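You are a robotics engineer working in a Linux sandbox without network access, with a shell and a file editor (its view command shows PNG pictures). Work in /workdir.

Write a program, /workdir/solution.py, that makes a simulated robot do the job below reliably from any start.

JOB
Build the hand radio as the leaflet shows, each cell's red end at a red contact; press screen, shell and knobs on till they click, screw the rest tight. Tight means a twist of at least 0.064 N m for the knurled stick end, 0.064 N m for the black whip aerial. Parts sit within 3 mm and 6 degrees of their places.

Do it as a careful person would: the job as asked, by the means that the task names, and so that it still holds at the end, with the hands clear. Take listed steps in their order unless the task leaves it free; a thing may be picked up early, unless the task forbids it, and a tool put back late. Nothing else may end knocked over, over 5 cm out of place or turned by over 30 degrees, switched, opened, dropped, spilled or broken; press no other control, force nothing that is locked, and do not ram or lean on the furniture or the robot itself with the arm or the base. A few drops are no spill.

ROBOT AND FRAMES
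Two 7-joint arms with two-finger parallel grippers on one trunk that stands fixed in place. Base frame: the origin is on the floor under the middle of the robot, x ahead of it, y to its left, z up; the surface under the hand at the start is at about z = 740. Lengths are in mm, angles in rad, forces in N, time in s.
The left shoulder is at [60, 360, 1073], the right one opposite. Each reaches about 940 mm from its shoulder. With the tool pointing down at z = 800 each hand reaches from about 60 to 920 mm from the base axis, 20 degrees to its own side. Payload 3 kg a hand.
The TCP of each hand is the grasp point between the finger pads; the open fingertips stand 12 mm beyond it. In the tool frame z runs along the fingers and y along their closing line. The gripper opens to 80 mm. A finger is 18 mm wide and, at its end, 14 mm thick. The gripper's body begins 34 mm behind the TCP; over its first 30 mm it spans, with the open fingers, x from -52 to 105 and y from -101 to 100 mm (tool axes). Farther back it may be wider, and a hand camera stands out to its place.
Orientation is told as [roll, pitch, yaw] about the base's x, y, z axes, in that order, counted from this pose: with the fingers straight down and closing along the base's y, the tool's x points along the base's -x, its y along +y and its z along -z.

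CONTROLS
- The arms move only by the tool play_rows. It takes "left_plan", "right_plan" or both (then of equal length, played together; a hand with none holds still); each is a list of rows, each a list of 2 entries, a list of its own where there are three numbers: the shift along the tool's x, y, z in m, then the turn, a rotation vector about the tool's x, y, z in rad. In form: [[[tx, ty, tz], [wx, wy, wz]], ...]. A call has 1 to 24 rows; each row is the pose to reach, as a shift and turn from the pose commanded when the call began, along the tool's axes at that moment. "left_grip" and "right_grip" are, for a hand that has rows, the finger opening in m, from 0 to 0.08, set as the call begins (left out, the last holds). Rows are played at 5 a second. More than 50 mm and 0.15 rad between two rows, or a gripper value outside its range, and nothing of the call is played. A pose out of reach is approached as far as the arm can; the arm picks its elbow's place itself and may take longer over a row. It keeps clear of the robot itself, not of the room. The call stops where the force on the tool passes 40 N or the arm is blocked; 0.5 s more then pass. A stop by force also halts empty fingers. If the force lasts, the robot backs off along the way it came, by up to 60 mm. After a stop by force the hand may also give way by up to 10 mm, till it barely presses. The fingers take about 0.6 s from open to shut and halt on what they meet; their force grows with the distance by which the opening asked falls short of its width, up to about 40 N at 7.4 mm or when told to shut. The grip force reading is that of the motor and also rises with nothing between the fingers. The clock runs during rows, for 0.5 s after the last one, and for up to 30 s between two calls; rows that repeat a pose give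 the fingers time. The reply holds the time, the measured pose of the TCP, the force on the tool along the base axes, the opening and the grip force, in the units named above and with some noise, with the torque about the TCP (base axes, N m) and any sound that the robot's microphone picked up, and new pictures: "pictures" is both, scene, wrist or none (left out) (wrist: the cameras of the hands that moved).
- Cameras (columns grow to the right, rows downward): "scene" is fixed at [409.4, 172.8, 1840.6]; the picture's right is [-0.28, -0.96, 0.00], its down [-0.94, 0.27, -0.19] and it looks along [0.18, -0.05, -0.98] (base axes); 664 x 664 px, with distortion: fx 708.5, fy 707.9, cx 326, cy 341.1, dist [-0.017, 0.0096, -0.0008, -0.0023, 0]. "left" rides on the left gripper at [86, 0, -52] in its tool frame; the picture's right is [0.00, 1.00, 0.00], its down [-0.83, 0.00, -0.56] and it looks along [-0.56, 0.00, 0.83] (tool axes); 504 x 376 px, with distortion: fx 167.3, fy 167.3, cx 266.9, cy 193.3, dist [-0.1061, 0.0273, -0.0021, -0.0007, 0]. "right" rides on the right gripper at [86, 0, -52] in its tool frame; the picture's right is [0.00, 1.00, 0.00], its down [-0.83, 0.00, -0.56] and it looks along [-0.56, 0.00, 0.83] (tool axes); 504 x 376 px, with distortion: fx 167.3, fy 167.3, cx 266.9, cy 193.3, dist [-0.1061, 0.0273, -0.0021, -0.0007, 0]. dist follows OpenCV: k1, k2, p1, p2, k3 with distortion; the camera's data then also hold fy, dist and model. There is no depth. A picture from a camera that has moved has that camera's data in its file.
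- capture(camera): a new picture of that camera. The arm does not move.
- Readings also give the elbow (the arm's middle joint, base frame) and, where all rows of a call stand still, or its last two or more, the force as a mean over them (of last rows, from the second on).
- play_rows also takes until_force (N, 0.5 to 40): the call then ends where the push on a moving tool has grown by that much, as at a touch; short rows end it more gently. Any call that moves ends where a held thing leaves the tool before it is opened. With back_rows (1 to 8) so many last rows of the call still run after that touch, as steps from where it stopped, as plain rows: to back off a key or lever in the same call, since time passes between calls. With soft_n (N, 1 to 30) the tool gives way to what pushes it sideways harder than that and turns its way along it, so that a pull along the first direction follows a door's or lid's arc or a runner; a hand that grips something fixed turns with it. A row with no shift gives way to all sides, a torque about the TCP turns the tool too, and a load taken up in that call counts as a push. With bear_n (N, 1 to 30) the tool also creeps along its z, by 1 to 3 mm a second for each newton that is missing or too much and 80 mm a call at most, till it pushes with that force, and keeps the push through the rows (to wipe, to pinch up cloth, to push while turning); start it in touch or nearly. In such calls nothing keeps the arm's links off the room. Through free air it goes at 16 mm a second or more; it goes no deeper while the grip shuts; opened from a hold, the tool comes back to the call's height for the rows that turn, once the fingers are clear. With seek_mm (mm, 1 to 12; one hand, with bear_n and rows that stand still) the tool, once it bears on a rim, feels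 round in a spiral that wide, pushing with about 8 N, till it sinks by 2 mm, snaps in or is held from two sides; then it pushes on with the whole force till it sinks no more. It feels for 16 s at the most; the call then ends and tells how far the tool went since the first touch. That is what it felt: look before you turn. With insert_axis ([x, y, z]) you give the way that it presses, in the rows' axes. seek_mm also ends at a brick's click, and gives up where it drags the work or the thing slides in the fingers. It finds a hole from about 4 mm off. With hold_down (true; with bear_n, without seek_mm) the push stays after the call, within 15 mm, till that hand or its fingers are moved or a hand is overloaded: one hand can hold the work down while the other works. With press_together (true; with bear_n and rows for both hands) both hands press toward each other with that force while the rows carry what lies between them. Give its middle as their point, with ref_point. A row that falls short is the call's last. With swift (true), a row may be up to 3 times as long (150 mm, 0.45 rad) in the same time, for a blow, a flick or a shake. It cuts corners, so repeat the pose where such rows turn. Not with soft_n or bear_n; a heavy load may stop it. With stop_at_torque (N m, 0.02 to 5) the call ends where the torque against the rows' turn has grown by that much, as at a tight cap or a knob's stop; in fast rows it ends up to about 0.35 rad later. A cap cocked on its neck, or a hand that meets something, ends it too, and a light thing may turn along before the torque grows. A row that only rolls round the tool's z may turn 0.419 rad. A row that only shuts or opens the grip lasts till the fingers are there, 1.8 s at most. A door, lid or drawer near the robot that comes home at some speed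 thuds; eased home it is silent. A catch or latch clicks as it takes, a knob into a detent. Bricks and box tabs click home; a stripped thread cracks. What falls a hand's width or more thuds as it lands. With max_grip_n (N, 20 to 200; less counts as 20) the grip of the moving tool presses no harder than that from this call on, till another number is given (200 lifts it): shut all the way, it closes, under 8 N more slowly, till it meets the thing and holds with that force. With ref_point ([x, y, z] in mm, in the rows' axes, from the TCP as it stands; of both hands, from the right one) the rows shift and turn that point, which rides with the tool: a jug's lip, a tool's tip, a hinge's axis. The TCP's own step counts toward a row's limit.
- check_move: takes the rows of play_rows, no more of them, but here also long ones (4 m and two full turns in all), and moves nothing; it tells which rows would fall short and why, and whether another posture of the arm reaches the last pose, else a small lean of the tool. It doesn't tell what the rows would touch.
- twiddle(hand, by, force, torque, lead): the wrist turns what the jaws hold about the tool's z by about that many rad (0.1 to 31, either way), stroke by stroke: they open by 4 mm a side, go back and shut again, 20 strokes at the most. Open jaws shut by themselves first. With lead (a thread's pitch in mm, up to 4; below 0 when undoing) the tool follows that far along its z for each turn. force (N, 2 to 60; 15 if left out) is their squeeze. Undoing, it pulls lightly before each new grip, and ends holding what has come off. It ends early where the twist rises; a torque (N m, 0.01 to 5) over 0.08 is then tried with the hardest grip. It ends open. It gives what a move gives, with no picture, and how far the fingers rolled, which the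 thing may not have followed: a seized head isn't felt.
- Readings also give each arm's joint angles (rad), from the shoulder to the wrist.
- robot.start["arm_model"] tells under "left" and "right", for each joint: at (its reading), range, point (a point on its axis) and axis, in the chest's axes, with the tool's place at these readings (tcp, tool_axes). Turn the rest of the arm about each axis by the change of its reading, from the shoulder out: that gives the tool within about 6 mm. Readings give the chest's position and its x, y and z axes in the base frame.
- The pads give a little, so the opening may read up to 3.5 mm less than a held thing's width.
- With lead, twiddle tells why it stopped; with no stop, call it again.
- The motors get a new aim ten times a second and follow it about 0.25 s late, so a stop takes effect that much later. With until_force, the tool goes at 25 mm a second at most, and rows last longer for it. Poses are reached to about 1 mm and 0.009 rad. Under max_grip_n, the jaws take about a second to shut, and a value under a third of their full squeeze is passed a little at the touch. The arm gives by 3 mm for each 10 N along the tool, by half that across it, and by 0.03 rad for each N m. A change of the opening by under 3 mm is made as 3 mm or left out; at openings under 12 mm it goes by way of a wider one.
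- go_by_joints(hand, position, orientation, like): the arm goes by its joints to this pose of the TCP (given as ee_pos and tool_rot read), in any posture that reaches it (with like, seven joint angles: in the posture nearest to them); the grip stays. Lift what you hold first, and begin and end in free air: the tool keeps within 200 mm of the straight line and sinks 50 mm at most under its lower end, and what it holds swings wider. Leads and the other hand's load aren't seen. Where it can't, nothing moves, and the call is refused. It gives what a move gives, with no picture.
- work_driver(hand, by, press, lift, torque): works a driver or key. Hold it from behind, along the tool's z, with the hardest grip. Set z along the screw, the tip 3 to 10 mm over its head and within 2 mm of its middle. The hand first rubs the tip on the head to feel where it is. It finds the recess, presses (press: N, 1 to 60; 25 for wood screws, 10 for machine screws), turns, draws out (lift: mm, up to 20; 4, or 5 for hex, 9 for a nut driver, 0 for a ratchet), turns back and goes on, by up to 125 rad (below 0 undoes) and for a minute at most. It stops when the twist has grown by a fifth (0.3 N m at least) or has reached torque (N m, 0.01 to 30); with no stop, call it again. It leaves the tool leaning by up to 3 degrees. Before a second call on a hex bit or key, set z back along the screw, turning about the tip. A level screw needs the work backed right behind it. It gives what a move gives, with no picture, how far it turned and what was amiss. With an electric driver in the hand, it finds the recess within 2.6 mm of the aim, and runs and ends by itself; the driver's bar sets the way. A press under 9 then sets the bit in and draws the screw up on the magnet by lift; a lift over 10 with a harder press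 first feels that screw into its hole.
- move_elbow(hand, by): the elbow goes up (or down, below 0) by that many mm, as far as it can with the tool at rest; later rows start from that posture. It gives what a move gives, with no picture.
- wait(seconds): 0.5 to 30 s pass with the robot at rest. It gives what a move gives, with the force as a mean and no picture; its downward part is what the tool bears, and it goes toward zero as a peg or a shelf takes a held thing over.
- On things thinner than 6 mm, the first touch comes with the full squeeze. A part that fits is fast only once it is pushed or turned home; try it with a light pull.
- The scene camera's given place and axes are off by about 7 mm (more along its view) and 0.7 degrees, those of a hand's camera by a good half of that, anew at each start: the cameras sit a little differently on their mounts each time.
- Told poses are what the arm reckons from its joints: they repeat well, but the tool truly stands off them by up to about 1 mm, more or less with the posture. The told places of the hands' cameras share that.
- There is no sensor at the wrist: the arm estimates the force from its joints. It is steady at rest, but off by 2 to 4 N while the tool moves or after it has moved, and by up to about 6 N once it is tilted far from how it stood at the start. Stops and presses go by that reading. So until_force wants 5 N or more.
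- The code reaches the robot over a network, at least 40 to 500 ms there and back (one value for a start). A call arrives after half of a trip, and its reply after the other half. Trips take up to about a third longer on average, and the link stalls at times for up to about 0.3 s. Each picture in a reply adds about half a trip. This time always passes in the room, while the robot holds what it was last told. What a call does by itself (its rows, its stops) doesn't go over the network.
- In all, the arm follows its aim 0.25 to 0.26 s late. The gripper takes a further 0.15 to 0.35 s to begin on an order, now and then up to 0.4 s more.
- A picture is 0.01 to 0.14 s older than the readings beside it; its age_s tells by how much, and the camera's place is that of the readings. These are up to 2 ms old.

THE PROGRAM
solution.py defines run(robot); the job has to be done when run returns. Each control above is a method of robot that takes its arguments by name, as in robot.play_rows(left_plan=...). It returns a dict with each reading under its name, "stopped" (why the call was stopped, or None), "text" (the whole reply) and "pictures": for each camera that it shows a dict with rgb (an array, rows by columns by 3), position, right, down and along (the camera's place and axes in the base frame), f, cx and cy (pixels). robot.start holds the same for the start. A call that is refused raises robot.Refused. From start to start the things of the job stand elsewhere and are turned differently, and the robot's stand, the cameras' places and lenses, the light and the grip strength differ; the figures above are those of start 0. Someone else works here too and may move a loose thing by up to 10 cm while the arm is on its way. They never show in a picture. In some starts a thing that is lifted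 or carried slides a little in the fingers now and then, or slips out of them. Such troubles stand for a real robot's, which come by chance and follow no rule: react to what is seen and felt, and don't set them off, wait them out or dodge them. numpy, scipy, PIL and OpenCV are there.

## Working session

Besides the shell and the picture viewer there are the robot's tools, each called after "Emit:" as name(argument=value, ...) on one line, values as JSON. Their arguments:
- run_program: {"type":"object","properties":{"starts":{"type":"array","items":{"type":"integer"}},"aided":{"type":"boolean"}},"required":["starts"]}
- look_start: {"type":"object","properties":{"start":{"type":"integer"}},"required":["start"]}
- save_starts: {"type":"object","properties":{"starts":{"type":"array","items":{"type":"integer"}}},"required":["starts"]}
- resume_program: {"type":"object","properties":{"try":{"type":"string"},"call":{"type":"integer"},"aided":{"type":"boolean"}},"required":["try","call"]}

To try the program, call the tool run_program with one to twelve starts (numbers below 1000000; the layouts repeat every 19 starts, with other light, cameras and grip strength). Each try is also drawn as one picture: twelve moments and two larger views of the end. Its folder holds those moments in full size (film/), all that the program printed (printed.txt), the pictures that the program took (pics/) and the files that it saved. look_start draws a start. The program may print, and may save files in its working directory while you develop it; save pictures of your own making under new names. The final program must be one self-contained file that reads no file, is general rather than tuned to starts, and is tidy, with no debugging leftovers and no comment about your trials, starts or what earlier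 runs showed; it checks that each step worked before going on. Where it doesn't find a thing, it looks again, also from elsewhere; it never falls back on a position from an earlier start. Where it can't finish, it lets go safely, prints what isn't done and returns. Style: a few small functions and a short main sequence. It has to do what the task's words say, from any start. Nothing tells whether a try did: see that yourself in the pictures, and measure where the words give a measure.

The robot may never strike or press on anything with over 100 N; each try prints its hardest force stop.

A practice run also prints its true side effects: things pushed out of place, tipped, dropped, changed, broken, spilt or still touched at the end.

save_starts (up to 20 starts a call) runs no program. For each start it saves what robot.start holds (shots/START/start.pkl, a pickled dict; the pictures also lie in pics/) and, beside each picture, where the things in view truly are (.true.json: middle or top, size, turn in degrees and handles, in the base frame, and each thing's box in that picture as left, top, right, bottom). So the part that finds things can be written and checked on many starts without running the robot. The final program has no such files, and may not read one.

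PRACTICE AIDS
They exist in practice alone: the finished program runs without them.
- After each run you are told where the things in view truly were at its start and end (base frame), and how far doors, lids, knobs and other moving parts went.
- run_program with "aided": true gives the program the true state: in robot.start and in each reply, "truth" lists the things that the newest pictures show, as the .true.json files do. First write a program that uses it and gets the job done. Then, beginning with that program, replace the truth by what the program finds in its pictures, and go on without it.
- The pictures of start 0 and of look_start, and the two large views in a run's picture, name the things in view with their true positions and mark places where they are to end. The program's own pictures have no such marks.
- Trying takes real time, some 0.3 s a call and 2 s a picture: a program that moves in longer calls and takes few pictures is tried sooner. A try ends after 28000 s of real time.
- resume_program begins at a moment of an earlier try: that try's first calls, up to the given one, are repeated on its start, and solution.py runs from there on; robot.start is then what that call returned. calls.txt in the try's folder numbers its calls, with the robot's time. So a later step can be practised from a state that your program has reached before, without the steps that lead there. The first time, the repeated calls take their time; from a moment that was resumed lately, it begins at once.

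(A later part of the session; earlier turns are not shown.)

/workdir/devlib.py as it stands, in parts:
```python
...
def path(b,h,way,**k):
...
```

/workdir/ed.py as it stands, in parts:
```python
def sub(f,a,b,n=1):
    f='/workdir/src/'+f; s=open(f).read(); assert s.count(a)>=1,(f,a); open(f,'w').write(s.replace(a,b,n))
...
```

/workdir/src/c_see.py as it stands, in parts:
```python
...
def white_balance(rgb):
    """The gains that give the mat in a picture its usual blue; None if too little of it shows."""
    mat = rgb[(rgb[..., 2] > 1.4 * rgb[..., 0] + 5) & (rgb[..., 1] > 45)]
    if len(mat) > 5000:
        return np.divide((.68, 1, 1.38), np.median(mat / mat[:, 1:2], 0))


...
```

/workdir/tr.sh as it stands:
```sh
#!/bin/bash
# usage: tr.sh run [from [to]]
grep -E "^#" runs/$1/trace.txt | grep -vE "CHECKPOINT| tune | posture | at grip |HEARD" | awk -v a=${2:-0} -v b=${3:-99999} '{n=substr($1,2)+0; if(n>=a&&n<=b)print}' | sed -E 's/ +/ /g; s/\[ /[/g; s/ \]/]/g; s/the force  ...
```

```bash
cd /workdir; free -m; for d in runs/011_* runs/01[2-5]_*; do f=$d/trace.txt; [ -f $f ] && echo $d $(stat -c '%w' $f | cut -c12-19) $(stat -c '%y' $f | cut -c12-19) $(wc -l < $f); done
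```

```text
               total        used        free      shared  buff/cache   available
Mem:            3984         368        3366          13         486        3616
Swap:              0           0           0
runs/011_start0 22:30:01 22:32:43 83
runs/011_start11 22:30:41 22:34:06 118
runs/011_start15 22:30:03 22:32:37 85
runs/011_start2 22:30:41 22:33:15 86
runs/011_start3 22:29:12 22:37:02 114
runs/011_start4 22:29:13 22:32:43 86
runs/011_start6 22:29:11 22:32:57 112
runs/011_start7 22:30:03 22:34:23 104
runs/011_start8 22:29:12 22:32:19 85
runs/011_start9 22:30:03 22:32:21 62
runs/012_start0 22:44:48 22:57:50 182
runs/012_start11 22:43:17 22:48:34 160
runs/012_start13 22:43:18 22:47:14 103
runs/012_start15 22:44:48 22:50:50 194
runs/012_start16 22:44:06 22:58:46 435
runs/012_start2 22:44:05 22:54:20 353
runs/012_start3 22:44:00 22:52:00 114
runs/012_start4 22:43:18 22:47:41 114
runs/012_start6 22:44:06 22:55:53 185
runs/012_start7 22:44:44 22:52:37 142
runs/012_start8 22:44:48 22:48:44 104
runs/012_start9 22:43:18 22:48:10 134
runs/013_start0 23:08:40 23:22:10 271
runs/013_start11 23:09:28 23:25:05 267
runs/013_start13 23:08:41 23:19:18 185
runs/013_start2 23:08:42 23:23:34 316
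runs/013_start3 23:09:30 23:15:46 165
runs/013_start4 23:09:30 23:14:40 92
runs/013_start7 23:09:29 23:24:23 287
runs/013_start8 23:08:41 23:27:34 439
runs/014_start114 23:54:34 00:02:52 187
runs/014_start115 23:55:04 00:02:17 165
runs/014_start116 23:54:32 00:01:38 163
runs/014_start117 23:55:06 00:07:03 283
runs/014_start118 23:55:08 00:02:22 154
runs/014_start119 23:54:00 00:03:18 200
runs/014_start120 23:54:00 00:02:17 181
runs/014_start121 23:55:06 00:02:39 173
runs/014_start122 23:54:00 00:13:27 437
runs/014_start123 23:54:34 00:04:48 232
runs/014_start124 23:54:00 00:04:31 232
runs/014_start125 23:54:32 00:02:17 169
runs/015_start138 00:35:25 04:04:07 3717
runs/015_start141 00:35:24 01:27:55 1035
```

```bash
cd /workdir; python - <<'E'
from ed import *
sub('src/c_see.py','return np.divide((.68, 1, 1.38), np.median(mat / mat[:, 1:2], 0))','return np.float32((.68, 1, 1.38) / np.median(mat / mat[:, 1:2], 0))')
E
grep -n "np.float32((.68" src/c_see.py; cat ed.py; OMP_NUM_THREADS=1 python -c "
import sys; sys.path[:0]=['src']
import g_job, numpy as np
from PIL import Image
print(g_job.white_balance(np.array(Image.open('start0/pics/000_right.png').convert('RGB'))))"
```

```text
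def sub(f,a,b,n=1):
    f='/workdir/src/'+f; s=open(f).read(); assert s.count(a)>=1,(f,a); open(f,'w').write(s.replace(a,b,n))
def between(f,a,b,new):
    f='/workdir/src/'+f; s=open(f).read(); i=s.index(a); j=s.index(b,i) if b else len(s); open(f,'w').write(s[:i]+new+s[j:])
[1.09555556 1.         0.98690909]
Traceback (most recent call last):
  File "<stdin>", line 2, in <module>
  File "/workdir/ed.py", line 2, in sub
    f='/workdir/src/'+f; s=open(f).read(); assert s.count(a)>=1,(f,a); open(f,'w').write(s.replace(a,b,n))
                           ~~~~^^^
FileNotFoundError: [Errno 2] No such file or directory: '/workdir/src/src/c_see.py'
```

```bash
cd /workdir; python - <<'E'
from ed import *
sub('c_see.py','return np.divide((.68, 1, 1.38), np.median(mat / mat[:, 1:2], 0))','return np.float32((.68, 1, 1.38) / np.median(mat / mat[:, 1:2], 0))')
E
OMP_NUM_THREADS=1 python -c "
import sys; sys.path[:0]=['src']
import g_job, numpy as np
from PIL import Image
print(repr(g_job.white_balance(np.array(Image.open('start0/pics/000_right.png').convert('RGB')))))"
```

```text
array([1.0955555, 1.       , 0.9869091], dtype=float32)
```

Emit:
run_program(starts=[152,153,154,155,156,157,158,159,161,162,163,164], aided=true)

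```text
start 152: the program ran to its end; ended at 2625 s after 1329 calls; force stops 0; side effects: none; picture: runs/016_start152/film.png
truly, at the start (base frame, mm): round cell middle [535.0, 378.0, 749.0], turned 106.0 degrees; red stick gimbal middle [719.0, 432.0, 773.0], turned 113.0 degrees; trim pot middle [539.0, 156.0, 761.0], turned -134.0 degrees; round cell middle [639.0, 355.0, 758.0], turned -90.0 degrees; blue stick gimbal middle [898.0, 415.0, 764.0], turned -51.0 degrees; trim pot middle [614.0, 430.0, 770.0], turned 25.0 degrees; small speaker middle [778.0, 181.0, 758.0], turned -10.0 degrees; main circuit board middle [681.0, 215.0, 761.0], turned -90.0 degrees; sender module middle [867.0, 321.0, 749.0], turned -44.0 degrees; radio screen middle [790.0, 290.0, 761.0], turned -90.0 degrees; upper radio shell middle [705.0, -195.0, 769.0], turned -90.0 degrees; orange trim knob middle [602.0, 90.0, 756.0], turned -24.0 degrees; orange trim knob middle [446.0, -63.0, 747.0], turned 19.0 degrees; knurled stick end middle [534.0, 29.0, 746.0], turned -105.0 degrees; knurled stick end middle [544.0, -131.0, 746.0], turned 162.0 degrees; black whip aerial middle [805.0, -110.0, 790.0], turned -90.0 degrees
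truly, at the end (base frame, mm): red stick gimbal middle [701.0, 100.0, 778.0], turned 90.0 degrees; trim pot middle [743.0, 108.0, 775.0], turned -90.0 degrees; blue stick gimbal middle [701.0, 0.0, 778.0], turned -90.0 degrees; trim pot middle [743.0, -8.0, 775.0], turned 90.0 degrees; sender module middle [746.0, 50.0, 774.0], turned 90.0 degrees; radio screen middle [692.0, 51.0, 772.0], turned -91.0 degrees; upper radio shell middle [701.0, 50.0, 783.0], turned -90.0 degrees; orange trim knob middle [602.0, 90.0, 756.0], turned -24.0 degrees; orange trim knob middle [446.0, -63.0, 747.0], turned 19.0 degrees; knurled stick end middle [534.0, 29.0, 746.0], turned -105.0 degrees; knurled stick end middle [544.0, -131.0, 746.0], turned 162.0 degrees; black whip aerial middle [805.0, -110.0, 790.0], turned -90.0 degrees
Trying again: the upper shell is not fast yet.
Trying again: the cell is not where it was.
Trying again: the cell was not found.
Trying again: the cell was not found.
Trying again: the cell was not found.
Trying again: the cell was not found.
Trying again: the cell was not found.
Trying again: the cell was not found.
Trying again: the cell was not found.
Stopped: the cell was not found.
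Not fitted: cell, upper shell, knob, knob, stick end, stick end, aerial.

start 153: the program ran to its end; ended at 1961 s after 720 calls; force stops 0; side effects: none; picture: runs/016_start153/film.png
truly, at the start (base frame, mm): round cell middle [525.0, 70.0, 749.0], turned -6.0 degrees; red stick gimbal middle [859.0, 224.0, 769.0], turned -156.0 degrees; trim pot middle [519.0, -146.0, 761.0], turned 79.0 degrees; round cell middle [639.0, 205.0, 758.0], turned -90.0 degrees; blue stick gimbal middle [675.0, 277.0, 773.0], turned 167.0 degrees; trim pot middle [509.0, 190.0, 761.0], turned 91.0 degrees; small speaker middle [639.0, 19.0, 758.0], turned -180.0 degrees; main circuit board middle [681.0, 65.0, 761.0], turned -90.0 degrees; sender module middle [854.0, 161.0, 766.0], turned -18.0 degrees; radio screen middle [726.0, 347.0, 752.0], turned 2.0 degrees; upper radio shell middle [705.0, -345.0, 769.0], turned -90.0 degrees; orange trim knob middle [541.0, -144.0, 750.0], turned -92.0 degrees; orange trim knob middle [495.0, -297.0, 747.0], turned -135.0 degrees; knurled stick end middle [538.0, -251.0, 746.0], turned -113.0 degrees; knurled stick end middle [537.0, -352.0, 746.0], turned -153.0 degrees; black whip aerial middle [805.0, -260.0, 790.0], turned -90.0 degrees
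truly, at the end (base frame, mm): red stick gimbal middle [700.0, -50.0, 778.0], turned -179.0 degrees; blue stick gimbal middle [700.0, -150.0, 778.0], turned 90.0 degrees; radio screen middle [691.0, -100.0, 772.0], turned 90.0 degrees; upper radio shell middle [700.0, -100.0, 781.0], turned -90.0 degrees; orange trim knob middle [742.0, -42.0, 793.0], turned -116.0 degrees; orange trim knob middle [743.0, -158.0, 793.0], turned -133.0 degrees; knurled stick end middle [700.0, -50.0, 802.0], turned 164.0 degrees; knurled stick end middle [700.0, -150.0, 802.0], turned 5.0 degrees; black whip aerial middle [745.0, -100.0, 828.0], turned -84.0 degrees
Trying again: the fingers met something beside the red gimbal.
Trying again: the blue gimbal did not go in.
Trying again: the aerial has slid in the fingers.
The radio is built.

start 154: the program ran to its end; ended at 1869 s after 703 calls; force stops 0; side effects: none; picture: runs/016_start154/film.png
truly, at the start (base frame, mm): round cell middle [460.0, 391.0, 749.0], turned -130.0 degrees; red stick gimbal middle [665.0, 315.0, 773.0], turned -90.0 degrees; trim pot middle [434.0, 109.0, 761.0], turned 80.0 degrees; round cell middle [589.0, 305.0, 758.0], turned -90.0 degrees; blue stick gimbal middle [670.0, 380.0, 773.0], turned 94.0 degrees; trim pot middle [540.0, -23.0, 770.0], turned 42.0 degrees; small speaker middle [647.0, 118.0, 758.0], turned -110.0 degrees; main circuit board middle [631.0, 165.0, 761.0], turned -90.0 degrees; sender module middle [858.0, 291.0, 760.0], turned 149.0 degrees; radio screen middle [823.0, 333.0, 760.0], turned -167.0 degrees; upper radio shell middle [655.0, -245.0, 769.0], turned -90.0 degrees; orange trim knob middle [465.0, -125.0, 747.0], turned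 -140.0 degrees; orange trim knob middle [490.0, -393.0, 747.0], turned 56.0 degrees; knurled stick end middle [481.0, -85.0, 746.0], turned 84.0 degrees; knurled stick end middle [495.0, -271.0, 746.0], turned -86.0 degrees; black whip aerial middle [755.0, -160.0, 790.0], turned -90.0 degrees
truly, at the end (base frame, mm): red stick gimbal middle [650.0, 50.0, 778.0], turned -89.0 degrees; blue stick gimbal middle [650.0, -50.0, 778.0], turned 91.0 degrees; sender module middle [695.0, 0.0, 774.0], turned 91.0 degrees; radio screen middle [642.0, 0.0, 772.0], turned 90.0 degrees; upper radio shell middle [650.0, 0.0, 781.0], turned -90.0 degrees; orange trim knob middle [692.0, 58.0, 793.0], turned -150.0 degrees; orange trim knob middle [693.0, -57.0, 793.0], turned 51.0 degrees; knurled stick end middle [650.0, 50.0, 802.0], turned 42.0 degrees; knurled stick end middle [650.0, -50.0, 802.0], turned -135.0 degrees; black whip aerial middle [695.0, 0.0, 828.0], turned -97.0 degrees
Trying again: the cell is not where it was.
Trying again: the cell did not go in.
Trying again: the stick end has slid in the fingers.
The radio is built.

start 155: the program ran to its end; ended at 2038 s after 664 calls; force stops 0; side effects: none; picture: runs/016_start155/film.png
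truly, at the start (base frame, mm): round cell middle [501.0, 228.0, 756.0], turned -21.0 degrees; red stick gimbal middle [641.0, 281.0, 773.0], turned 55.0 degrees; trim pot middle [464.0, -89.0, 761.0], turned -160.0 degrees; round cell middle [589.0, 205.0, 758.0], turned -90.0 degrees; blue stick gimbal middle [665.0, 140.0, 773.0], turned -90.0 degrees; trim pot middle [493.0, 153.0, 761.0], turned -82.0 degrees; small speaker middle [739.0, -147.0, 758.0], turned -107.0 degrees; main circuit board middle [631.0, 65.0, 761.0], turned -90.0 degrees; sender module middle [743.0, 282.0, 769.0], turned -109.0 degrees; radio screen middle [740.0, 140.0, 761.0], turned -90.0 degrees; upper radio shell middle [655.0, -345.0, 769.0], turned -90.0 degrees; orange trim knob middle [476.0, -245.0, 747.0], turned -63.0 degrees; orange trim knob middle [529.0, -198.0, 756.0], turned 18.0 degrees; knurled stick end middle [527.0, -154.0, 755.0], turned 173.0 degrees; knurled stick end middle [522.0, -233.0, 755.0], turned 156.0 degrees; black whip aerial middle [755.0, -260.0, 790.0], turned -90.0 degrees
truly, at the end (base frame, mm): red stick gimbal middle [651.0, -50.0, 778.0], turned 90.0 degrees; blue stick gimbal middle [651.0, -150.0, 778.0], turned -89.0 degrees; sender module middle [696.0, -100.0, 774.0], turned -89.0 degrees; radio screen middle [642.0, -100.0, 772.0], turned -90.0 degrees; upper radio shell middle [651.0, -100.0, 781.0], turned -90.0 degrees; orange trim knob middle [693.0, -157.0, 793.0], turned -77.0 degrees; orange trim knob middle [693.0, -42.0, 793.0], turned 20.0 degrees; knurled stick end middle [651.0, -50.0, 802.0], turned 148.0 degrees; knurled stick end middle [651.0, -150.0, 802.0], turned 156.0 degrees; black whip aerial middle [696.0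, -100.0, 828.0], turned -89.0 degrees
Trying again: the upper shell is not under the hand.
The radio is built.

start 156: the program ran to its end; ended at 1879 s after 621 calls; force stops 0; side effects: none; picture: runs/016_start156/film.png
truly, at the start (base frame, mm): round cell middle [534.0, 282.0, 754.0], turned 3.0 degrees; red stick gimbal middle [837.0, 305.0, 773.0], turned -159.0 degrees; trim pot middle [599.0, 115.0, 770.0], turned -178.0 degrees; round cell middle [639.0, 355.0, 758.0], turned -90.0 degrees; blue stick gimbal middle [739.0, 449.0, 771.0], turned -55.0 degrees; trim pot middle [527.0, 219.0, 751.0], turned 35.0 degrees; small speaker middle [791.0, 160.0, 758.0], turned 114.0 degrees; main circuit board middle [681.0, 215.0, 761.0], turned -90.0 degrees; sender module middle [898.0, 324.0, 760.0], turned 61.0 degrees; radio screen middle [675.0, 435.0, 761.0], turned -101.0 degrees; upper radio shell middle [705.0, -195.0, 769.0], turned -90.0 degrees; orange trim knob middle [406.0, -67.0, 747.0], turned -125.0 degrees; orange trim knob middle [538.0, -74.0, 747.0], turned 54.0 degrees; knurled stick end middle [587.0, -85.0, 755.0], turned 170.0 degrees; knurled stick end middle [582.0, -141.0, 755.0], turned 118.0 degrees; black whip aerial middle [805.0, -110.0, 790.0], turned -90.0 degrees
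truly, at the end (base frame, mm): red stick gimbal middle [700.0, 100.0, 778.0], turned -90.0 degrees; blue stick gimbal middle [699.0, 0.0, 778.0], turned -90.0 degrees; sender module middle [745.0, 49.0, 774.0], turned -90.0 degrees; radio screen middle [691.0, 50.0, 772.0], turned -91.0 degrees; upper radio shell middle [700.0, 50.0, 781.0], turned -90.0 degrees; orange trim knob middle [741.0, -9.0, 793.0], turned -120.0 degrees; orange trim knob middle [743.0, 107.0, 793.0], turned 47.0 degrees; knurled stick end middle [700.0, 100.0, 802.0], turned -122.0 degrees; knurled stick end middle [699.0, 0.0, 802.0], turned -58.0 degrees; black whip aerial middle [745.0, 49.0, 828.0], turned -88.0 degrees
The radio is built.

start 157: the program ran to its end; ended at 1989 s after 720 calls; force stops 0; side effects: none; picture: runs/016_start157/film.png
truly, at the start (base frame, mm): round cell middle [357.0, 76.0, 749.0], turned -3.0 degrees; red stick gimbal middle [807.0, 326.0, 770.0], turned 50.0 degrees; trim pot middle [466.0, -53.0, 761.0], turned 129.0 degrees; round cell middle [589.0, 255.0, 758.0], turned -90.0 degrees; blue stick gimbal middle [849.0, 217.0, 764.0], turned 110.0 degrees; trim pot middle [477.0, 65.0, 749.0], turned -118.0 degrees; small speaker middle [737.0, 134.0, 758.0], turned -44.0 degrees; main circuit board middle [631.0, 115.0, 761.0], turned -90.0 degrees; sender module middle [780.0, 209.0, 769.0], turned 146.0 degrees; radio screen middle [590.0, 374.0, 757.0], turned -75.0 degrees; upper radio shell middle [655.0, -295.0, 769.0], turned -90.0 degrees; orange trim knob middle [519.0, -70.0, 756.0], turned 134.0 degrees; orange trim knob middle [409.0, -275.0, 747.0], turned -33.0 degrees; knurled stick end middle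 [462.0, -241.0, 746.0], turned -58.0 degrees; knurled stick end middle [491.0, -404.0, 746.0], turned 74.0 degrees; black whip aerial middle [755.0, -210.0, 790.0], turned -90.0 degrees
truly, at the end (base frame, mm): red stick gimbal middle [650.0, 0.0, 778.0], turned 90.0 degrees; blue stick gimbal middle [649.0, -100.0, 778.0], turned 0.0 degrees; main circuit board middle [650.0, -50.0, 763.0], turned -90.0 degrees; sender module middle [695.0, -50.0, 774.0], turned 91.0 degrees; radio screen middle [640.0, -50.0, 772.0], turned -91.0 degrees; upper radio shell middle [650.0, -50.0, 781.0], turned -91.0 degrees; orange trim knob middle [692.0, 7.0, 793.0], turned 131.0 degrees; orange trim knob middle [691.0, -109.0, 793.0], turned -46.0 degrees; knurled stick end middle [650.0, 0.0, 802.0], turned -124.0 degrees; knurled stick end middle [649.0, -100.0, 802.0], turned -91.0 degrees; black whip aerial middle [695.0, -50.0, 828.0], turned -94.0 degrees
Trying again: the fingers met something beside the red gimbal.
Trying again: the fingers met something beside the red gimbal.
Trying again: the fingers met something beside the red gimbal.
Trying again: the stick end has slid in the fingers.
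The radio is built.

start 158: the program ran to its end; ended at 1637 s after 628 calls; force stops 0; side effects: none; picture: runs/016_start158/film.png
truly, at the start (base frame, mm): round cell middle [535.0, 214.0, 754.0], turned -166.0 degrees; red stick gimbal middle [753.0, 319.0, 773.0], turned -122.0 degrees; trim pot middle [537.0, 298.0, 761.0], turned 109.0 degrees; round cell middle [639.0, 255.0, 758.0], turned -90.0 degrees; blue stick gimbal middle [906.0, 297.0, 764.0], turned -45.0 degrees; trim pot middle [561.0, -27.0, 770.0], turned -99.0 degrees; small speaker middle [800.0, 11.0, 758.0], turned -136.0 degrees; main circuit board middle [681.0, 115.0, 761.0], turned -90.0 degrees; sender module middle [645.0, 332.0, 769.0], turned -155.0 degrees; radio screen middle [863.0, 210.0, 752.0], turned -61.0 degrees; upper radio shell middle [705.0, -295.0, 769.0], turned -90.0 degrees; orange trim knob middle [596.0, -421.0, 756.0], turned 140.0 degrees; orange trim knob middle [536.0, -201.0, 747.0], turned -98.0 degrees; knurled stick end middle [566.0, -322.0, 755.0], turned -166.0 degrees; knurled stick end middle [546.0, -353.0, 746.0], turned -158.0 degrees; black whip aerial middle [805.0, -210.0, 790.0], turned -90.0 degrees
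truly, at the end (base frame, mm): red stick gimbal middle [701.0, 0.0, 778.0], turned -89.0 degrees; blue stick gimbal middle [700.0, -100.0, 778.0], turned -89.0 degrees; main circuit board middle [702.0, -51.0, 763.0], turned -90.0 degrees; sender module middle [745.0, -50.0, 774.0], turned -89.0 degrees; radio screen middle [692.0, -50.0, 772.0], turned 90.0 degrees; upper radio shell middle [700.0, -50.0, 781.0], turned -90.0 degrees; orange trim knob middle [742.0, -108.0, 793.0], turned 154.0 degrees; orange trim knob middle [742.0, 7.0, 793.0], turned -91.0 degrees; knurled stick end middle [701.0, 0.0, 802.0], turned -125.0 degrees; knurled stick end middle [700.0, -100.0, 802.0], turned 28.0 degrees; black whip aerial middle [745.0, -50.0, 828.0], turned -81.0 degrees
Trying again: the stick end has slid in the fingers.
The radio is built.

start 159: the program ran to its end; ended at 1826 s after 692 calls; force stops 0; side effects: none; picture: runs/016_start159/film.png
truly, at the start (base frame, mm): round cell middle [481.0, 355.0, 749.0], turned -64.0 degrees; red stick gimbal middle [779.0, 438.0, 773.0], turned 83.0 degrees; trim pot middle [567.0, 412.0, 770.0], turned 16.0 degrees; round cell middle [589.0, 355.0, 758.0], turned -90.0 degrees; blue stick gimbal middle [665.0, 290.0, 773.0], turned -90.0 degrees; trim pot middle [479.0, 131.0, 751.0], turned -147.0 degrees; small speaker middle [639.0, 168.0, 758.0], turned -42.0 degrees; main circuit board middle [631.0, 215.0, 761.0], turned -90.0 degrees; sender module middle [641.0, 452.0, 760.0], turned -3.0 degrees; radio screen middle [838.0, 324.0, 752.0], turned 10.0 degrees; upper radio shell middle [655.0, -195.0, 769.0], turned -90.0 degrees; orange trim knob middle [491.0, -145.0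, 747.0], turned 138.0 degrees; orange trim knob middle [545.0, -77.0, 756.0], turned -136.0 degrees; knurled stick end middle [489.0, -208.0, 746.0], turned -81.0 degrees; knurled stick end middle [491.0, -251.0, 746.0], turned -147.0 degrees; black whip aerial middle [755.0, -110.0, 790.0], turned -90.0 degrees
truly, at the end (base frame, mm): red stick gimbal middle [651.0, 100.0, 778.0], turned 90.0 degrees; blue stick gimbal middle [650.0, 0.0, 778.0], turned -90.0 degrees; radio screen middle [642.0, 49.0, 772.0], turned 89.0 degrees; upper radio shell middle [651.0, 50.0, 781.0], turned -90.0 degrees; orange trim knob middle [692.0, -9.0, 793.0], turned 126.0 degrees; orange trim knob middle [693.0, 107.0, 793.0], turned -147.0 degrees; knurled stick end middle [651.0, 100.0, 802.0], turned -134.0 degrees; knurled stick end middle [650.0, 0.0, 802.0], turned -129.0 degrees; black whip aerial middle [695.0, 49.0, 828.0], turned -95.0 degrees
Trying again: the pot has slid in the fingers.
Trying again: the knob is not under the hand.
Trying again: the stick end slipped out of the fingers.
The radio is built.

start 161: the program ran to its end; ended at 1635 s after 547 calls; force stops 0; side effects: none; picture: runs/016_start161/film.png
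truly, at the start (base frame, mm): round cell middle [608.0, 340.0, 758.0], turned 69.0 degrees; red stick gimbal middle [888.0, 286.0, 764.0], turned 115.0 degrees; trim pot middle [504.0, 148.0, 761.0], turned 115.0 degrees; round cell middle [639.0, 255.0, 758.0], turned -90.0 degrees; blue stick gimbal middle [715.0, 190.0, 773.0], turned -90.0 degrees; trim pot middle [606.0, -28.0, 770.0], turned 23.0 degrees; small speaker middle [787.0, 38.0, 758.0], turned 44.0 degrees; main circuit board middle [681.0, 115.0, 761.0], turned -90.0 degrees; sender module middle [837.0, 359.0, 765.0], turned 63.0 degrees; radio screen middle [661.0, 331.0, 761.0], turned -72.0 degrees; upper radio shell middle [705.0, -295.0, 769.0], turned -90.0 degrees; orange trim knob middle [614.0, -428.0, 756.0], turned -170.0 degrees; orange trim knob middle [547.0, -378.0, 747.0], turned -180.0 degrees; knurled stick end middle [480.0, -162.0, 746.0], turned -150.0 degrees; knurled stick end middle [455.0, -215.0, 746.0], turned -159.0 degrees; black whip aerial middle [805.0, -210.0, 790.0], turned -90.0 degrees
truly, at the end (base frame, mm): red stick gimbal middle [699.0, 0.0, 778.0], turned -178.0 degrees; blue stick gimbal middle [700.0, -100.0, 778.0], turned -89.0 degrees; main circuit board middle [701.0, -50.0, 763.0], turned -89.0 degrees; sender module middle [745.0, -49.0, 774.0], turned -88.0 degrees; radio screen middle [691.0, -50.0, 772.0], turned -89.0 degrees; upper radio shell middle [700.0, -50.0, 781.0], turned -90.0 degrees; orange trim knob middle [743.0, -107.0, 793.0], turned -171.0 degrees; orange trim knob middle [741.0, 9.0, 793.0], turned 177.0 degrees; knurled stick end middle [699.0, 0.0, 802.0], turned 162.0 degrees; knurled stick end middle [700.0,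 -100.0, 802.0], turned -75.0 degrees; black whip aerial middle [745.0, -49.0, 828.0], turned -76.0 degrees
The radio is built.

start 162: the program ran to its end; ended at 1948 s after 750 calls; force stops 0; side effects: none; picture: runs/016_start162/film.png
truly, at the start (base frame, mm): round cell middle [544.0, 305.0, 758.0], turned -90.0 degrees; red stick gimbal middle [606.0, 402.0, 770.0], turned 20.0 degrees; trim pot middle [484.0, 228.0, 749.0], turned 53.0 degrees; round cell middle [589.0, 305.0, 758.0], turned -90.0 degrees; blue stick gimbal middle [739.0, 378.0, 773.0], turned -84.0 degrees; trim pot middle [532.0, 368.0, 770.0], turned -165.0 degrees; small speaker middle [754.0, 144.0, 758.0], turned 99.0 degrees; main circuit board middle [631.0, 165.0, 761.0], turned -90.0 degrees; sender module middle [805.0, 381.0, 765.0], turned -168.0 degrees; radio screen middle [832.0, 245.0, 752.0], turned 167.0 degrees; upper radio shell middle [655.0, -245.0, 769.0], turned -90.0 degrees; orange trim knob middle [468.0, -158.0, 747.0], turned 163.0 degrees; orange trim knob middle [488.0, -371.0, 747.0], turned -111.0 degrees; knurled stick end middle [477.0, -23.0, 746.0], turned -38.0 degrees; knurled stick end middle [537.0, -129.0, 755.0], turned 57.0 degrees; black whip aerial middle [755.0, -160.0, 790.0], turned -90.0 degrees
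truly, at the end (base frame, mm): red stick gimbal middle [650.0, 49.0, 778.0], turned 1.0 degrees; blue stick gimbal middle [650.0, -51.0, 778.0], turned -89.0 degrees; sender module middle [695.0, -1.0, 774.0], turned -89.0 degrees; radio screen middle [642.0, -1.0, 772.0], turned 90.0 degrees; upper radio shell middle [650.0, -1.0, 781.0], turned -90.0 degrees; orange trim knob middle [693.0, 57.0, 793.0], turned 163.0 degrees; orange trim knob middle [692.0, -59.0, 793.0], turned -97.0 degrees; knurled stick end middle [650.0, 49.0, 802.0], turned -152.0 degrees; knurled stick end middle [650.0, -51.0, 802.0], turned 145.0 degrees; black whip aerial middle [695.0, -1.0, 828.0], turned -90.0 degrees
Trying again: the sender has slid in the fingers.
Trying again: the fingers met something beside the pot.
Trying again: the pot has slid in the fingers.
Trying again: the pot has slid in the fingers.
Trying again: the knob is not under the hand.
Trying again: the aerial has slid in the fingers.
The radio is built.

start 163: the program ran to its end; ended at 1852 s after 611 calls; force stops 0; side effects: none; picture: runs/016_start163/film.png
truly, at the start (base frame, mm): round cell middle [434.0, 180.0, 749.0], turned 99.0 degrees; red stick gimbal middle [649.0, 328.0, 773.0], turned -173.0 degrees; trim pot middle [540.0, -67.0, 770.0], turned 125.0 degrees; round cell middle [589.0, 255.0, 758.0], turned -90.0 degrees; blue stick gimbal middle [665.0, 190.0, 773.0], turned -90.0 degrees; trim pot middle [526.0, 9.0, 770.0], turned 158.0 degrees; small speaker middle [756.0, 100.0, 758.0], turned 97.0 degrees; main circuit board middle [631.0, 115.0, 761.0], turned -90.0 degrees; sender module middle [858.0, 185.0, 760.0], turned -21.0 degrees; radio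 screen middle [747.0, 326.0, 761.0], turned 136.0 degrees; upper radio shell middle [655.0, -295.0, 769.0], turned -90.0 degrees; orange trim knob middle [446.0, -173.0, 747.0], turned -16.0 degrees; orange trim knob middle [421.0, -239.0, 747.0], turned 105.0 degrees; knurled stick end middle [473.0, -50.0, 746.0], turned 131.0 degrees; knurled stick end middle [527.0, -205.0, 755.0], turned 47.0 degrees; black whip aerial middle [755.0, -210.0, 790.0], turned -90.0 degrees
truly, at the end (base frame, mm): red stick gimbal middle [649.0, -1.0, 778.0], turned 180.0 degrees; blue stick gimbal middle [650.0, -101.0, 778.0], turned -89.0 degrees; sender module middle [695.0, -50.0, 774.0], turned 91.0 degrees; radio screen middle [641.0, -51.0, 772.0], turned 90.0 degrees; upper radio shell middle [650.0, -51.0, 781.0], turned -90.0 degrees; orange trim knob middle [692.0, 7.0, 793.0], turned -12.0 degrees; orange trim knob middle [692.0, -109.0, 793.0], turned 97.0 degrees; knurled stick end middle [649.0, -1.0, 802.0], turned -95.0 degrees; knurled stick end middle [650.0, -101.0, 802.0], turned 135.0 degrees; black whip aerial middle [695.0, -50.0, 828.0], turned -84.0 degrees
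The radio is built.

start 164: the program ran to its end; ended at 2244 s after 828 calls; force stops 0; side effects: none; picture: runs/016_start164/film.png
truly, at the start (base frame, mm): round cell middle [451.0, 292.0, 749.0], turned -101.0 degrees; red stick gimbal middle [658.0, 264.0, 773.0], turned 25.0 degrees; trim pot middle [520.0, 57.0, 770.0], turned -123.0 degrees; round cell middle [589.0, 205.0, 758.0], turned -90.0 degrees; blue stick gimbal middle [665.0, 140.0, 773.0], turned -90.0 degrees; trim pot middle [469.0, 77.0, 751.0], turned 10.0 degrees; small speaker middle [782.0, -59.0, 758.0], turned -73.0 degrees; main circuit board middle [631.0, 65.0, 761.0], turned -90.0 degrees; sender module middle [725.0, 264.0, 769.0], turned -37.0 degrees; radio screen middle [810.0, 271.0, 752.0], turned -73.0 degrees; upper radio shell middle [655.0, -345.0, 769.0], turned -90.0 degrees; orange trim knob middle [466.0, -166.0, 747.0], turned 38.0 degrees; orange trim knob middle [470.0, -231.0, 747.0], turned 21.0 degrees; knurled stick end middle [394.0, -269.0, 746.0], turned -74.0 degrees; knurled stick end middle [521.0, -359.0, 755.0], turned -149.0 degrees; black whip aerial middle [755.0, -260.0, 790.0], turned -90.0 degrees
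truly, at the end (base frame, mm): red stick gimbal middle [651.0, -49.0, 778.0], turned 1.0 degrees; blue stick gimbal middle [650.0, -149.0, 778.0], turned -179.0 degrees; sender module middle [695.0, -99.0, 774.0], turned -89.0 degrees; radio screen middle [641.0, -100.0, 772.0], turned -90.0 degrees; upper radio shell middle [650.0, -99.0, 781.0], turned -90.0 degrees; orange trim knob middle [693.0, -42.0, 793.0], turned 37.0 degrees; orange trim knob middle [693.0, -157.0, 793.0], turned 25.0 degrees; knurled stick end middle [650.0, -149.0, 802.0], turned -103.0 degrees; knurled stick end middle [651.0, -49.0, 802.0], turned 161.0 degrees; black whip aerial middle [695.0, -99.0, 828.0], turned -76.0 degrees
Trying again: the screen has slid in the fingers.
Trying again: the red gimbal did not go in.
Trying again: the blue gimbal slipped out of the fingers.
Trying again: the blue gimbal slipped out of the fingers.
The radio is built.
```

```bash
cd /workdir; ./tr.sh 016_start152 | grep -nE "TROUBLE" | head -20; N=$(grep -m1 "hoverupper" runs/016_start152/trace.txt | cut -d' ' -f1 | tr -d '#'); echo $N; ./tr.sh 016_start152 $((N-30)) $((N+70)) | head -70
```

```text
170:#483 TROUBLE the upper shell is not fast yet
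175:#500 TROUBLE the cell is not where it was
181:#629 TROUBLE the cell was not found
182:#729 TROUBLE the cell was not found
183:#828 TROUBLE the cell was not found
184:#927 TROUBLE the cell was not found
185:#1027 TROUBLE the cell was not found
186:#1126 TROUBLE the cell was not found
187:#1226 TROUBLE the cell was not found
188:#1325 TROUBLE the cell was not found
474
#444 down [0.5 0.14 -0.63] [-1.9 -0.1 4.2] w 43.2 None
#445 push [0.5 0.04 -0.63] [-3.2 0.6 7.7] w 43.2 None
#449 seated blue gimbal [0.85 -0.23 -0.67] 1.23 0.587
#454 seated cell [-0.82 -0.33 -1.03] 1.78 0.591
#454 seated sender [0.17 0.16 -0.05] 0.623 0.601
#454 seated speaker [0.02 0.1 0.52] 0.568 0.537
#454 seated board [-0.23 0.48 -0.02] 0.726 0.468
#454 seated screen [-0.2 0.36 0.83] 1.19 0.501
#454 seated pot [-0.52 -0.47 0.96] 1.36 0.623
#454 seated red gimbal [1.14 0.01 -1.61] 2.65 0.597
#458 locate red gimbal 0.374 [700.89 99.32 777.51] 1.76 0.0066
#460 seated cell [0.23 -0.32 -0.25] 0.541 0.655
#460 seated pot [0.13 -0.3 0.36] 0.632 0.711
#460 seated blue gimbal [0.05 -0.2 -0.21] 0.726 0.635
#466 locate upper shell 0.752 [704.82 -194.65 768.54] 0.515 0
#466 plan upper shell right 0.937 [13.8 0. 37.8] 0 0 0
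#469 pick upper shell right stroke 22 drift [0.35 0.16 0.22] 0.75
#471 gripped 11.5 of 12 -0.486 0.7
#474 hold 0 sag 0.0725 share 0.744 of 0.7
#474 aim [0.86 -0.37 0.03]
#477 down [-0.02 0.02 2.14] [0.6 -1.3 0.9] w 11.5 force
#478 push [0.98 0.42 0.94] [-8.7 -8.8 29.4] w 11.5 None
#479 push [1.08 0.62 0.64] [-6.1 -5.4 28.6] w 11.5 None
#483 seated upper shell [0.96 0.38 1.14] 1.94 0.837
#483 TROUBLE the upper shell is not fast yet
#490 stirred upper shell 0.808
#494 locate upper shell 0.681 [700.7 49.97 782.] 1.69 0.00369
#496 seated cell [0. 0. 0.] 0 0
#500 locate cell 0 [655.78 98.7 765.66] 0 1.57
#500 TROUBLE the cell is not where it was
#514 lost [('cell', 0.0, array([655.78, 98.7 , 791.41]), array([0., 0., 1.]))]
```

View /workdir/runs/016_start152/film.png

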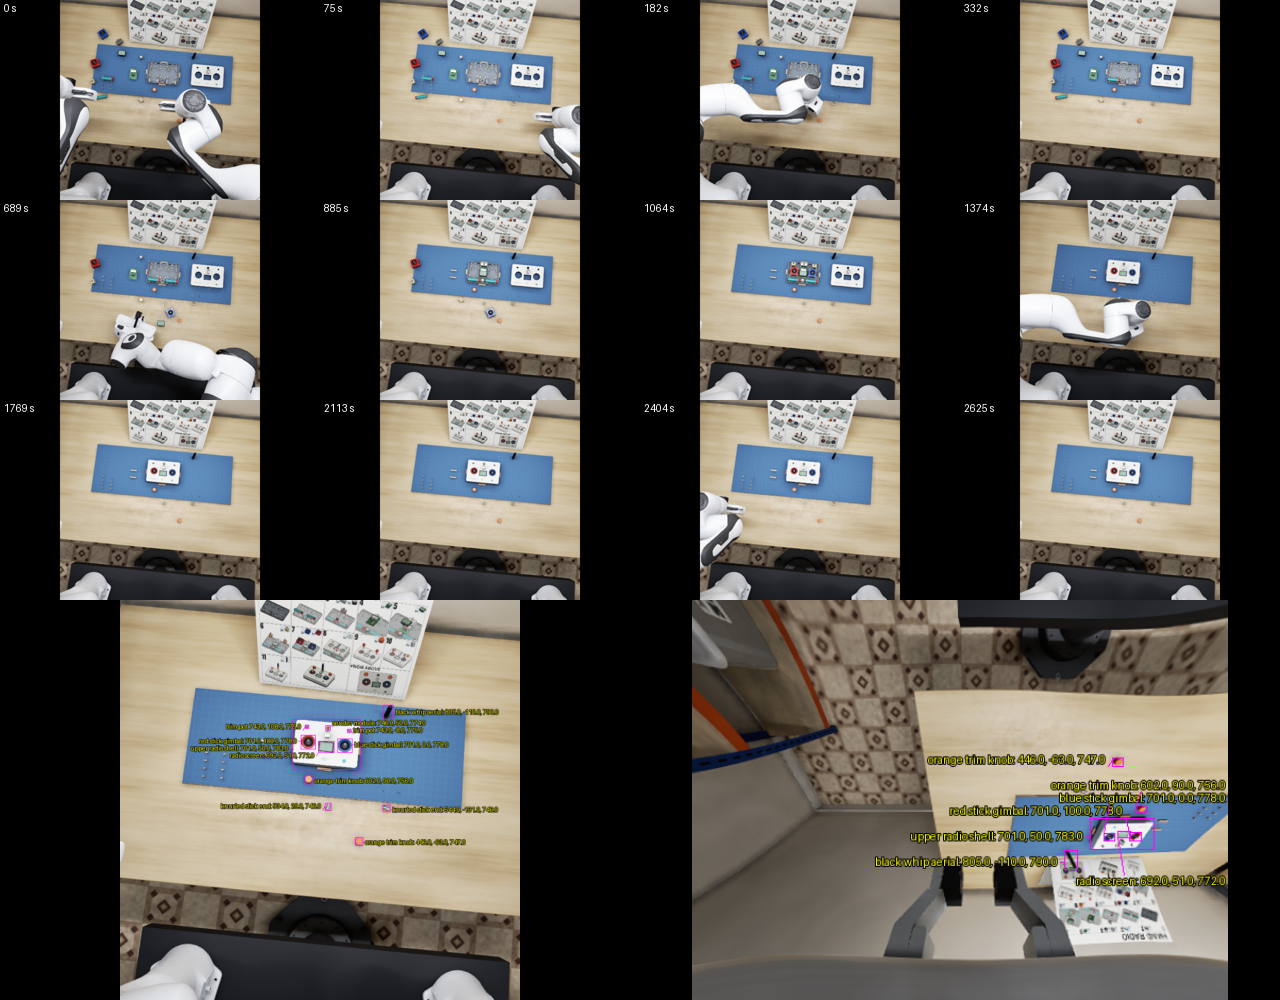

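```bash
cd /workdir; for d in runs/016_* runs/015_start141; do N=$(grep -m1 "hoverupper" $d/trace.txt | cut -d' ' -f1 | tr -d '#'); echo "== $d"; grep -E "^#" $d/trace.txt | awk -v a=$((N-9)) -v b=$((N+10)) '{n=substr($1,2)+0; if(n>=a&&n<=b)print}' | grep -E "plan upper|aim|down|push|seek|seated upper|HEARD" | sed -E 's/ +/ /g; s/\[ /[/g' | cut -c1-110; done
```

```text
== runs/016_start152
#466 plan upper shell right 0.937 [13.8 0. 37.8] 1.42e-06 1.42e-06 1.53e-07
#474 aim [0.86 -0.37 0.03]
#477 down [-0.02 0.02 2.14] [0.6 -1.3 0.9] w 11.5 the force on the tool changed by as much as w []
#478 push [0.98 0.42 0.94] [-8.7 -8.8 29.4] w 11.5 None []
#479 push [1.08 0.62 0.64] [-6.1 -5.4 28.6] w 11.5 None []
#483 seated upper shell [0.96 0.38 1.14] 1.94 0.837
== runs/016_start153
#463 plan upper shell right 0.937 [13.8 0. 37.8] 1.41e-06 1.42e-06 5.77e-08
#470 aim [1.11 -0.61 0.02]
#473 down [-0.44 -0.33 0.97] [-1.3 -1.4 1.5] w 11.6 the force on the tool changed by as much as w []
#474 HEARD snap
#474 push [0.06 0.07 -0.23] [-13.5 -5. 30.1] w 11.6 None ['heard: snap']
#478 seated upper shell [0.8 -0.45 -0.04] 1.31 0.789
== runs/016_start154
#474 plan upper shell right 0.937 [13.8 0. 37.8] 1.42e-06 1.41e-06 4.71e-08
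#482 aim [-0.09 0.48 0. ]
#485 down [0.51 0.19 0.96] [-0.5 2. 2.8] w 11.8 the force on the tool changed by as much as w []
#486 HEARD snap
#486 push [0.81 -0.11 -0.34] [-8.9 -4.3 28.3] w 11.8 None ['heard: snap']
#490 seated upper shell [0.3 0.31 -0. ] 0.73 0.877
== runs/016_start155
#454 plan upper shell right 0.94 [13.8 0. 37.8] 1.42e-06 1.42e-06 5.37e-08
#461 aim [0.1 -0.14 0.01]
#464 down [0.31 0.14 1.11] [2.6 -0.7 1.9] w 11.5 the force on the tool changed by as much as w []
#465 HEARD snap
#465 push [0.71 0.14 -0.09] [-8.6 -6.1 30.4] w 11.5 None ['heard: snap']
#469 seated upper shell [0.75 0.03 0.01] 0.934 0.808
== runs/016_start156
#409 plan upper shell right 0.937 [13.8 0. 37.8] 1.42e-06 1.42e-06 1.59e-07
#416 aim [-0.56 0.03 -0.02]
#419 down [0.39 0.06 1.09] [3. -0.3 0.1] w 11.6 the force on the tool changed by as much as w []
#420 HEARD snap
#420 push [0.69 -0.24 -0.11] [-8.5 -8.3 28. ] w 11.6 None ['heard: snap']
#424 seated upper shell [0.65 -0.17 -0.52] 1.17 0.805
== runs/016_start157
#465 plan upper shell right 0.937 [13.8 0. 37.8] 1.42e-06 1.42e-06 1.12e-07
#473 aim [-0.69 -0.14 -0.01]
#476 down [0.2 0.04 1.17] [-3.1 -0.8 0.3] w 11.5 the force on the tool changed by as much as w []
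#477 HEARD snap
#477 push [0.5 0.24 0.17] [-14. -6.2 29.5] w 11.5 None ['heard: snap']
#481 seated upper shell [0.01 -0.36 -0.06] 0.915 0.833
== runs/016_start158
#404 plan upper shell right 0.937 [13.8 0. 37.8] 1.42e-06 1.41e-06 4.21e-08
#411 aim [0.45 -0.64 0.01]
#414 down [0.44 0.16 1.33] [-2.1 1.3 -0.9] w 11.5 the force on the tool changed by as much as w []
#415 HEARD snap
#415 push [0.24 0.06 -0.17] [-16.5 -5.4 29.1] w 11.5 None ['heard: snap']
#419 seated upper shell [0.93 -0.35 -0.14] 1.14 0.853
== runs/016_start159
#393 plan upper shell right 0.937 [13.8 0. 37.8] 1.42e-06 1.42e-06 6.14e-08
#400 aim [-0.62 0.36 -0. ]
#403 down [0.61 -0.45 1.47] [1.6 -0.7 -1.2] w 11.6 the force on the tool changed by as much as w []
#404 HEARD snap
#404 push [1.01 -0.65 0.07] [-11.6 -12.5 29.9] w 11.6 None ['heard: snap']
#408 seated upper shell [0.17 -0.27 0.58] 1.38 0.78
== runs/016_start161
#363 plan upper shell right 0.937 [13.8 0. 37.8] 1.41e-06 1.45e-06 3.37e-07
#370 aim [-0.15 0. -0. ]
#373 down [-0.05 -0.08 1.01] [-1.3 -2. 0.2] w 11.6 the force on the tool changed by as much as w []
#374 HEARD snap
#374 push [0.25 -0.18 -0.29] [-13. -8.9 28.4] w 11.6 None ['heard: snap']
#378 seated upper shell [0.08 -0.58 -0.03] 0.957 0.857
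== runs/016_start162
#492 plan upper shell right 0.937 [13.8 0. 37.8] 1.42e-06 1.43e-06 2.41e-07
#499 aim [1.04 -0.32 0.02]
#502 down [-0.18 0.15 1.35] [-2.6 -0.4 1.2] w 11.5 the force on the tool changed by as much as w []
#503 HEARD snap
#503 push [0.02 -0.15 -0.05] [-10.9 -9.7 28.1] w 11.5 None ['heard: snap']
#507 seated upper shell [1.06 -0.01 0.53] 1.59 0.735
== runs/016_start163
#382 plan upper shell right 0.937 [13.8 0. 37.8] 1.42e-06 1.42e-06 1.01e-07
#389 aim [-0.29 -0.79 -0.01]
#392 down [0.04 0.3 0.81] [-0.9 1.2 2.1] w 11.6 None []
#393 HEARD snap
#393 push [0.44 0.4 -0.49] [-12.3 -6.2 30.3] w 11.6 None ['heard: snap']
#397 seated upper shell [0.18 -0.52 0.11] 0.876 0.783
== runs/016_start164
#634 plan upper shell right 0.937 [13.8 0. 37.8] 1.41e-06 1.42e-06 1.61e-07
#642 aim [0.01 0. 0. ]
#645 down [0.59 -0.01 0.91] [0.1 -1.3 -0.3] w 11.3 the force on the tool changed by as much as w []
#646 HEARD snap
#646 push [0.79 0.59 -0.39] [-10.7 -6.2 29.5] w 11.3 None ['heard: snap']
#650 seated upper shell [0.77 -0.03 -0.02] 1.01 0.805
== runs/015_start141
#461 plan upper shell right 0.937 [13.8 0. 37.8] 1.41e-06 1.42e-06 7.3e-08
#469 aim [0.31 -0.31 0.01]
#472 down [0.5 -0.04 1.28] [-2.4 -0.3 -1.3] w 11.8 the force on the tool changed by as much as w []
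#473 HEARD snap
#473 push [0.4 0.06 -0.22] [-15.1 -10.1 30.3] w 11.8 None ['heard: snap']
#477 seated upper shell [0.62 -0.54 0.28] 1.45 0.847
```

```bash
cd /workdir; grep -E "^  (47[5-9]|48[0-3]) " runs/016_start152/trace.txt | cut -c1-330; ls runs/016_start152/pics | awk -F_ '{print $1}' | tr '\n' ' ' | cut -c1-100; ls runs/016_start152; cat rp.py | head -50; cat pv.py | head -30
```

```text
  475 t1113 play_ r 1x[ 0.86  0.37 16.97]  -> [714.5  49.7 827. ] F[-0.3  0.2 -0.5] w11.5  []
  476 t1114 play_ r 1x[-0.38 -0.08  0.74]  -> [714.3  49.8 825.8] F[-0.3  0.6 -0.4] w11.5  []
  477 t1118 play_ r 16x[ 0.    0.   30.26] {'until_force': 6} -> [714.1  49.8 800.4] F[ 0.6 -1.3  0.9] w11.5 stopped in row 16 (right hand): the force on the tool changed by as much as was asked; the commanded pose now lies on the row's line, as far along as the tool got ["stopped in row 16 (right hand): the force on the tool ch
  478 t1120 play_ r 6x[0. 0. 0.] {'bear_n': 30} -> [715.1  50.2 799.2] F[-8.7 -8.8 29.4] w11.5  []
  479 t1123 play_ r 15x[0. 0. 0.] {'bear_n': 30} -> [715.2  50.4 798.9] F[-6.1 -5.4 28.6] w11.5  []
  480 t1126 play_ r 1x[0. 0. 0.] {'right_grip': 0.0175} -> [715.4  50.6 800.1] F[-0.5 -0.6 -0.1] w17.5  []
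  481 t1127 go_by r   -> [715.4  50.6 800.2] F[-0.5 -0.7  0. ] w17.5  []
  482 t1128 play_ r 2x[  0.22  -0.18 -45.  ]  -> [714.9  50.3 844.1] F[ 0.3 -1.2 -1.3] w17.5  []
  483 t1129 play_ r 1x[0. 0. 0.] {'pictures': 'wrist'} -> [715.   50.5 844.5] F[ 0.1 -1.1 -1. ] w17.5  []
000 000 000 000 000 000 005 005 008 008 011 011 013 013 016 016 019 019 021 021 024 024 026 026 029 
calls.txt
ck_112_bearings.pkl
ck_124_hovercell.pkl
ck_132_donecell.pkl
ck_168_hovercell.pkl
ck_176_donecell.pkl
ck_273_hoversender.pkl
ck_281_donesender.pkl
ck_305_hoverspeaker.pkl
ck_313_donespeaker.pkl
ck_327_hoverboard.pkl
ck_335_doneboard.pkl
ck_349_hoverscreen.pkl
ck_357_donescreen.pkl
ck_372_hoverpot.pkl
ck_380_donepot.pkl
ck_395_hoverpot.pkl
ck_403_donepot.pkl
ck_417_hoverredgimbal.pkl
ck_425_doneredgimbal.pkl
ck_441_hoverbluegimbal.pkl
ck_449_donebluegimbal.pkl
ck_474_hoveruppershell.pkl
film
film.png
pics
printed.txt
solution.py
trace.txt
"""replay: calibrated views of a run from its pictures; view.n is the trace's call number"""
from pv import *
import re,f_find,os
class R:
    Refused=KeyError
    def __init__(s,st): s.start=st
tilt=np.radians(34); TOLD=pose((86.8,-1.3,-51),np.transpose([[0,1,0],[-np.cos(tilt),0,-np.sin(tilt)],[-np.sin(tilt),0,np.cos(tilt)]]))
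def run_pictures(run):
    D=f'/workdir/runs/{run}/'
    fs=sorted((f for f in glob.glob(D+'pics/*.png') if not f.split('/')[-1].startswith('000') and 'scene' not in f),key=lambda f:int(f.split('/')[-1].split('_')[0]))
    ns=[int(l.split()[0]) for l in open(D+'trace.txt') if "'pictures': 'wrist'" in l and not l.startswith('#')]
    return list(zip(ns,fs))
def replay(run,upto=10**9):
    s=int(run.split('start')[1])
    st=pickle.load(open(f'/workdir/shots/{s%19}/start.pkl','rb')); arms=set_up(R(st)); bench=arms[0].bench
    views=[]
    for n,f in run_pictures(run):
        if n>upto: break
        arm=arms['right' in f.split('/')[-1]]; p=pic(f)
        if arm.gains is None: arm.gains=white_balance(p['rgb'])
        p['rgb']=p['rgb']*arm.gains
        v=View(p,camera_pose(p),camera_pose(p)@inv(TOLD)); v.n=n; v.side=arm.side; views.append(v)
    for arm in arms:
        V=[v for v in views if v.side==arm.side]; arm.mount=TOLD; tune(arm,V[:4],V[4:11])
        for v in V[11:]: v.tool=inv(arm.bias)@v.tool; v.camera=v.tool@arm.mount
    return arms,views
"""views from a run's pics with the calibrated mounts of a checkpoint"""
from ds import *
import devrun,json,glob
from dv import truth
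from g_job import *
from PIL import Image
def pic(f):
    p=json.load(open(f[:-4]+'.json')); p['rgb']=np.array(Image.open(f).convert('RGB')); return p
def run_views(run,arms):
    out=[]
    for f in sorted(glob.glob(f'/workdir/runs/{run}/pics/*.png')):
        n,side=f.split('/')[-1][:-4].split('_')
        if side=='scene': continue
        arm=arms[side=='right']; p=pic(f); p0=pic(f'/workdir/runs/{run}/pics/000_{side}.png')
        told=pose((86,0,-52),np.transpose([[0,1,0],unit(np.array([-.83,0,-.56])),unit(np.array([-.56,0,.83]))]))
        c=camera_pose(p); tilt=np.radians(34); told=pose((86,0,-52),np.transpose([[0,1,0],[-np.cos(tilt),0,-np.sin(tilt)],[-np.sin(tilt),0,np.cos(tilt)]]))
        if getattr(arm,'told',None) is not None: told=arm.told
        tool=inv(arm.bias)@c@inv(told)
        v=View(p,tool@arm.mount,tool); v.n=int(n); v.side=side; out.append(v)
    return out
```

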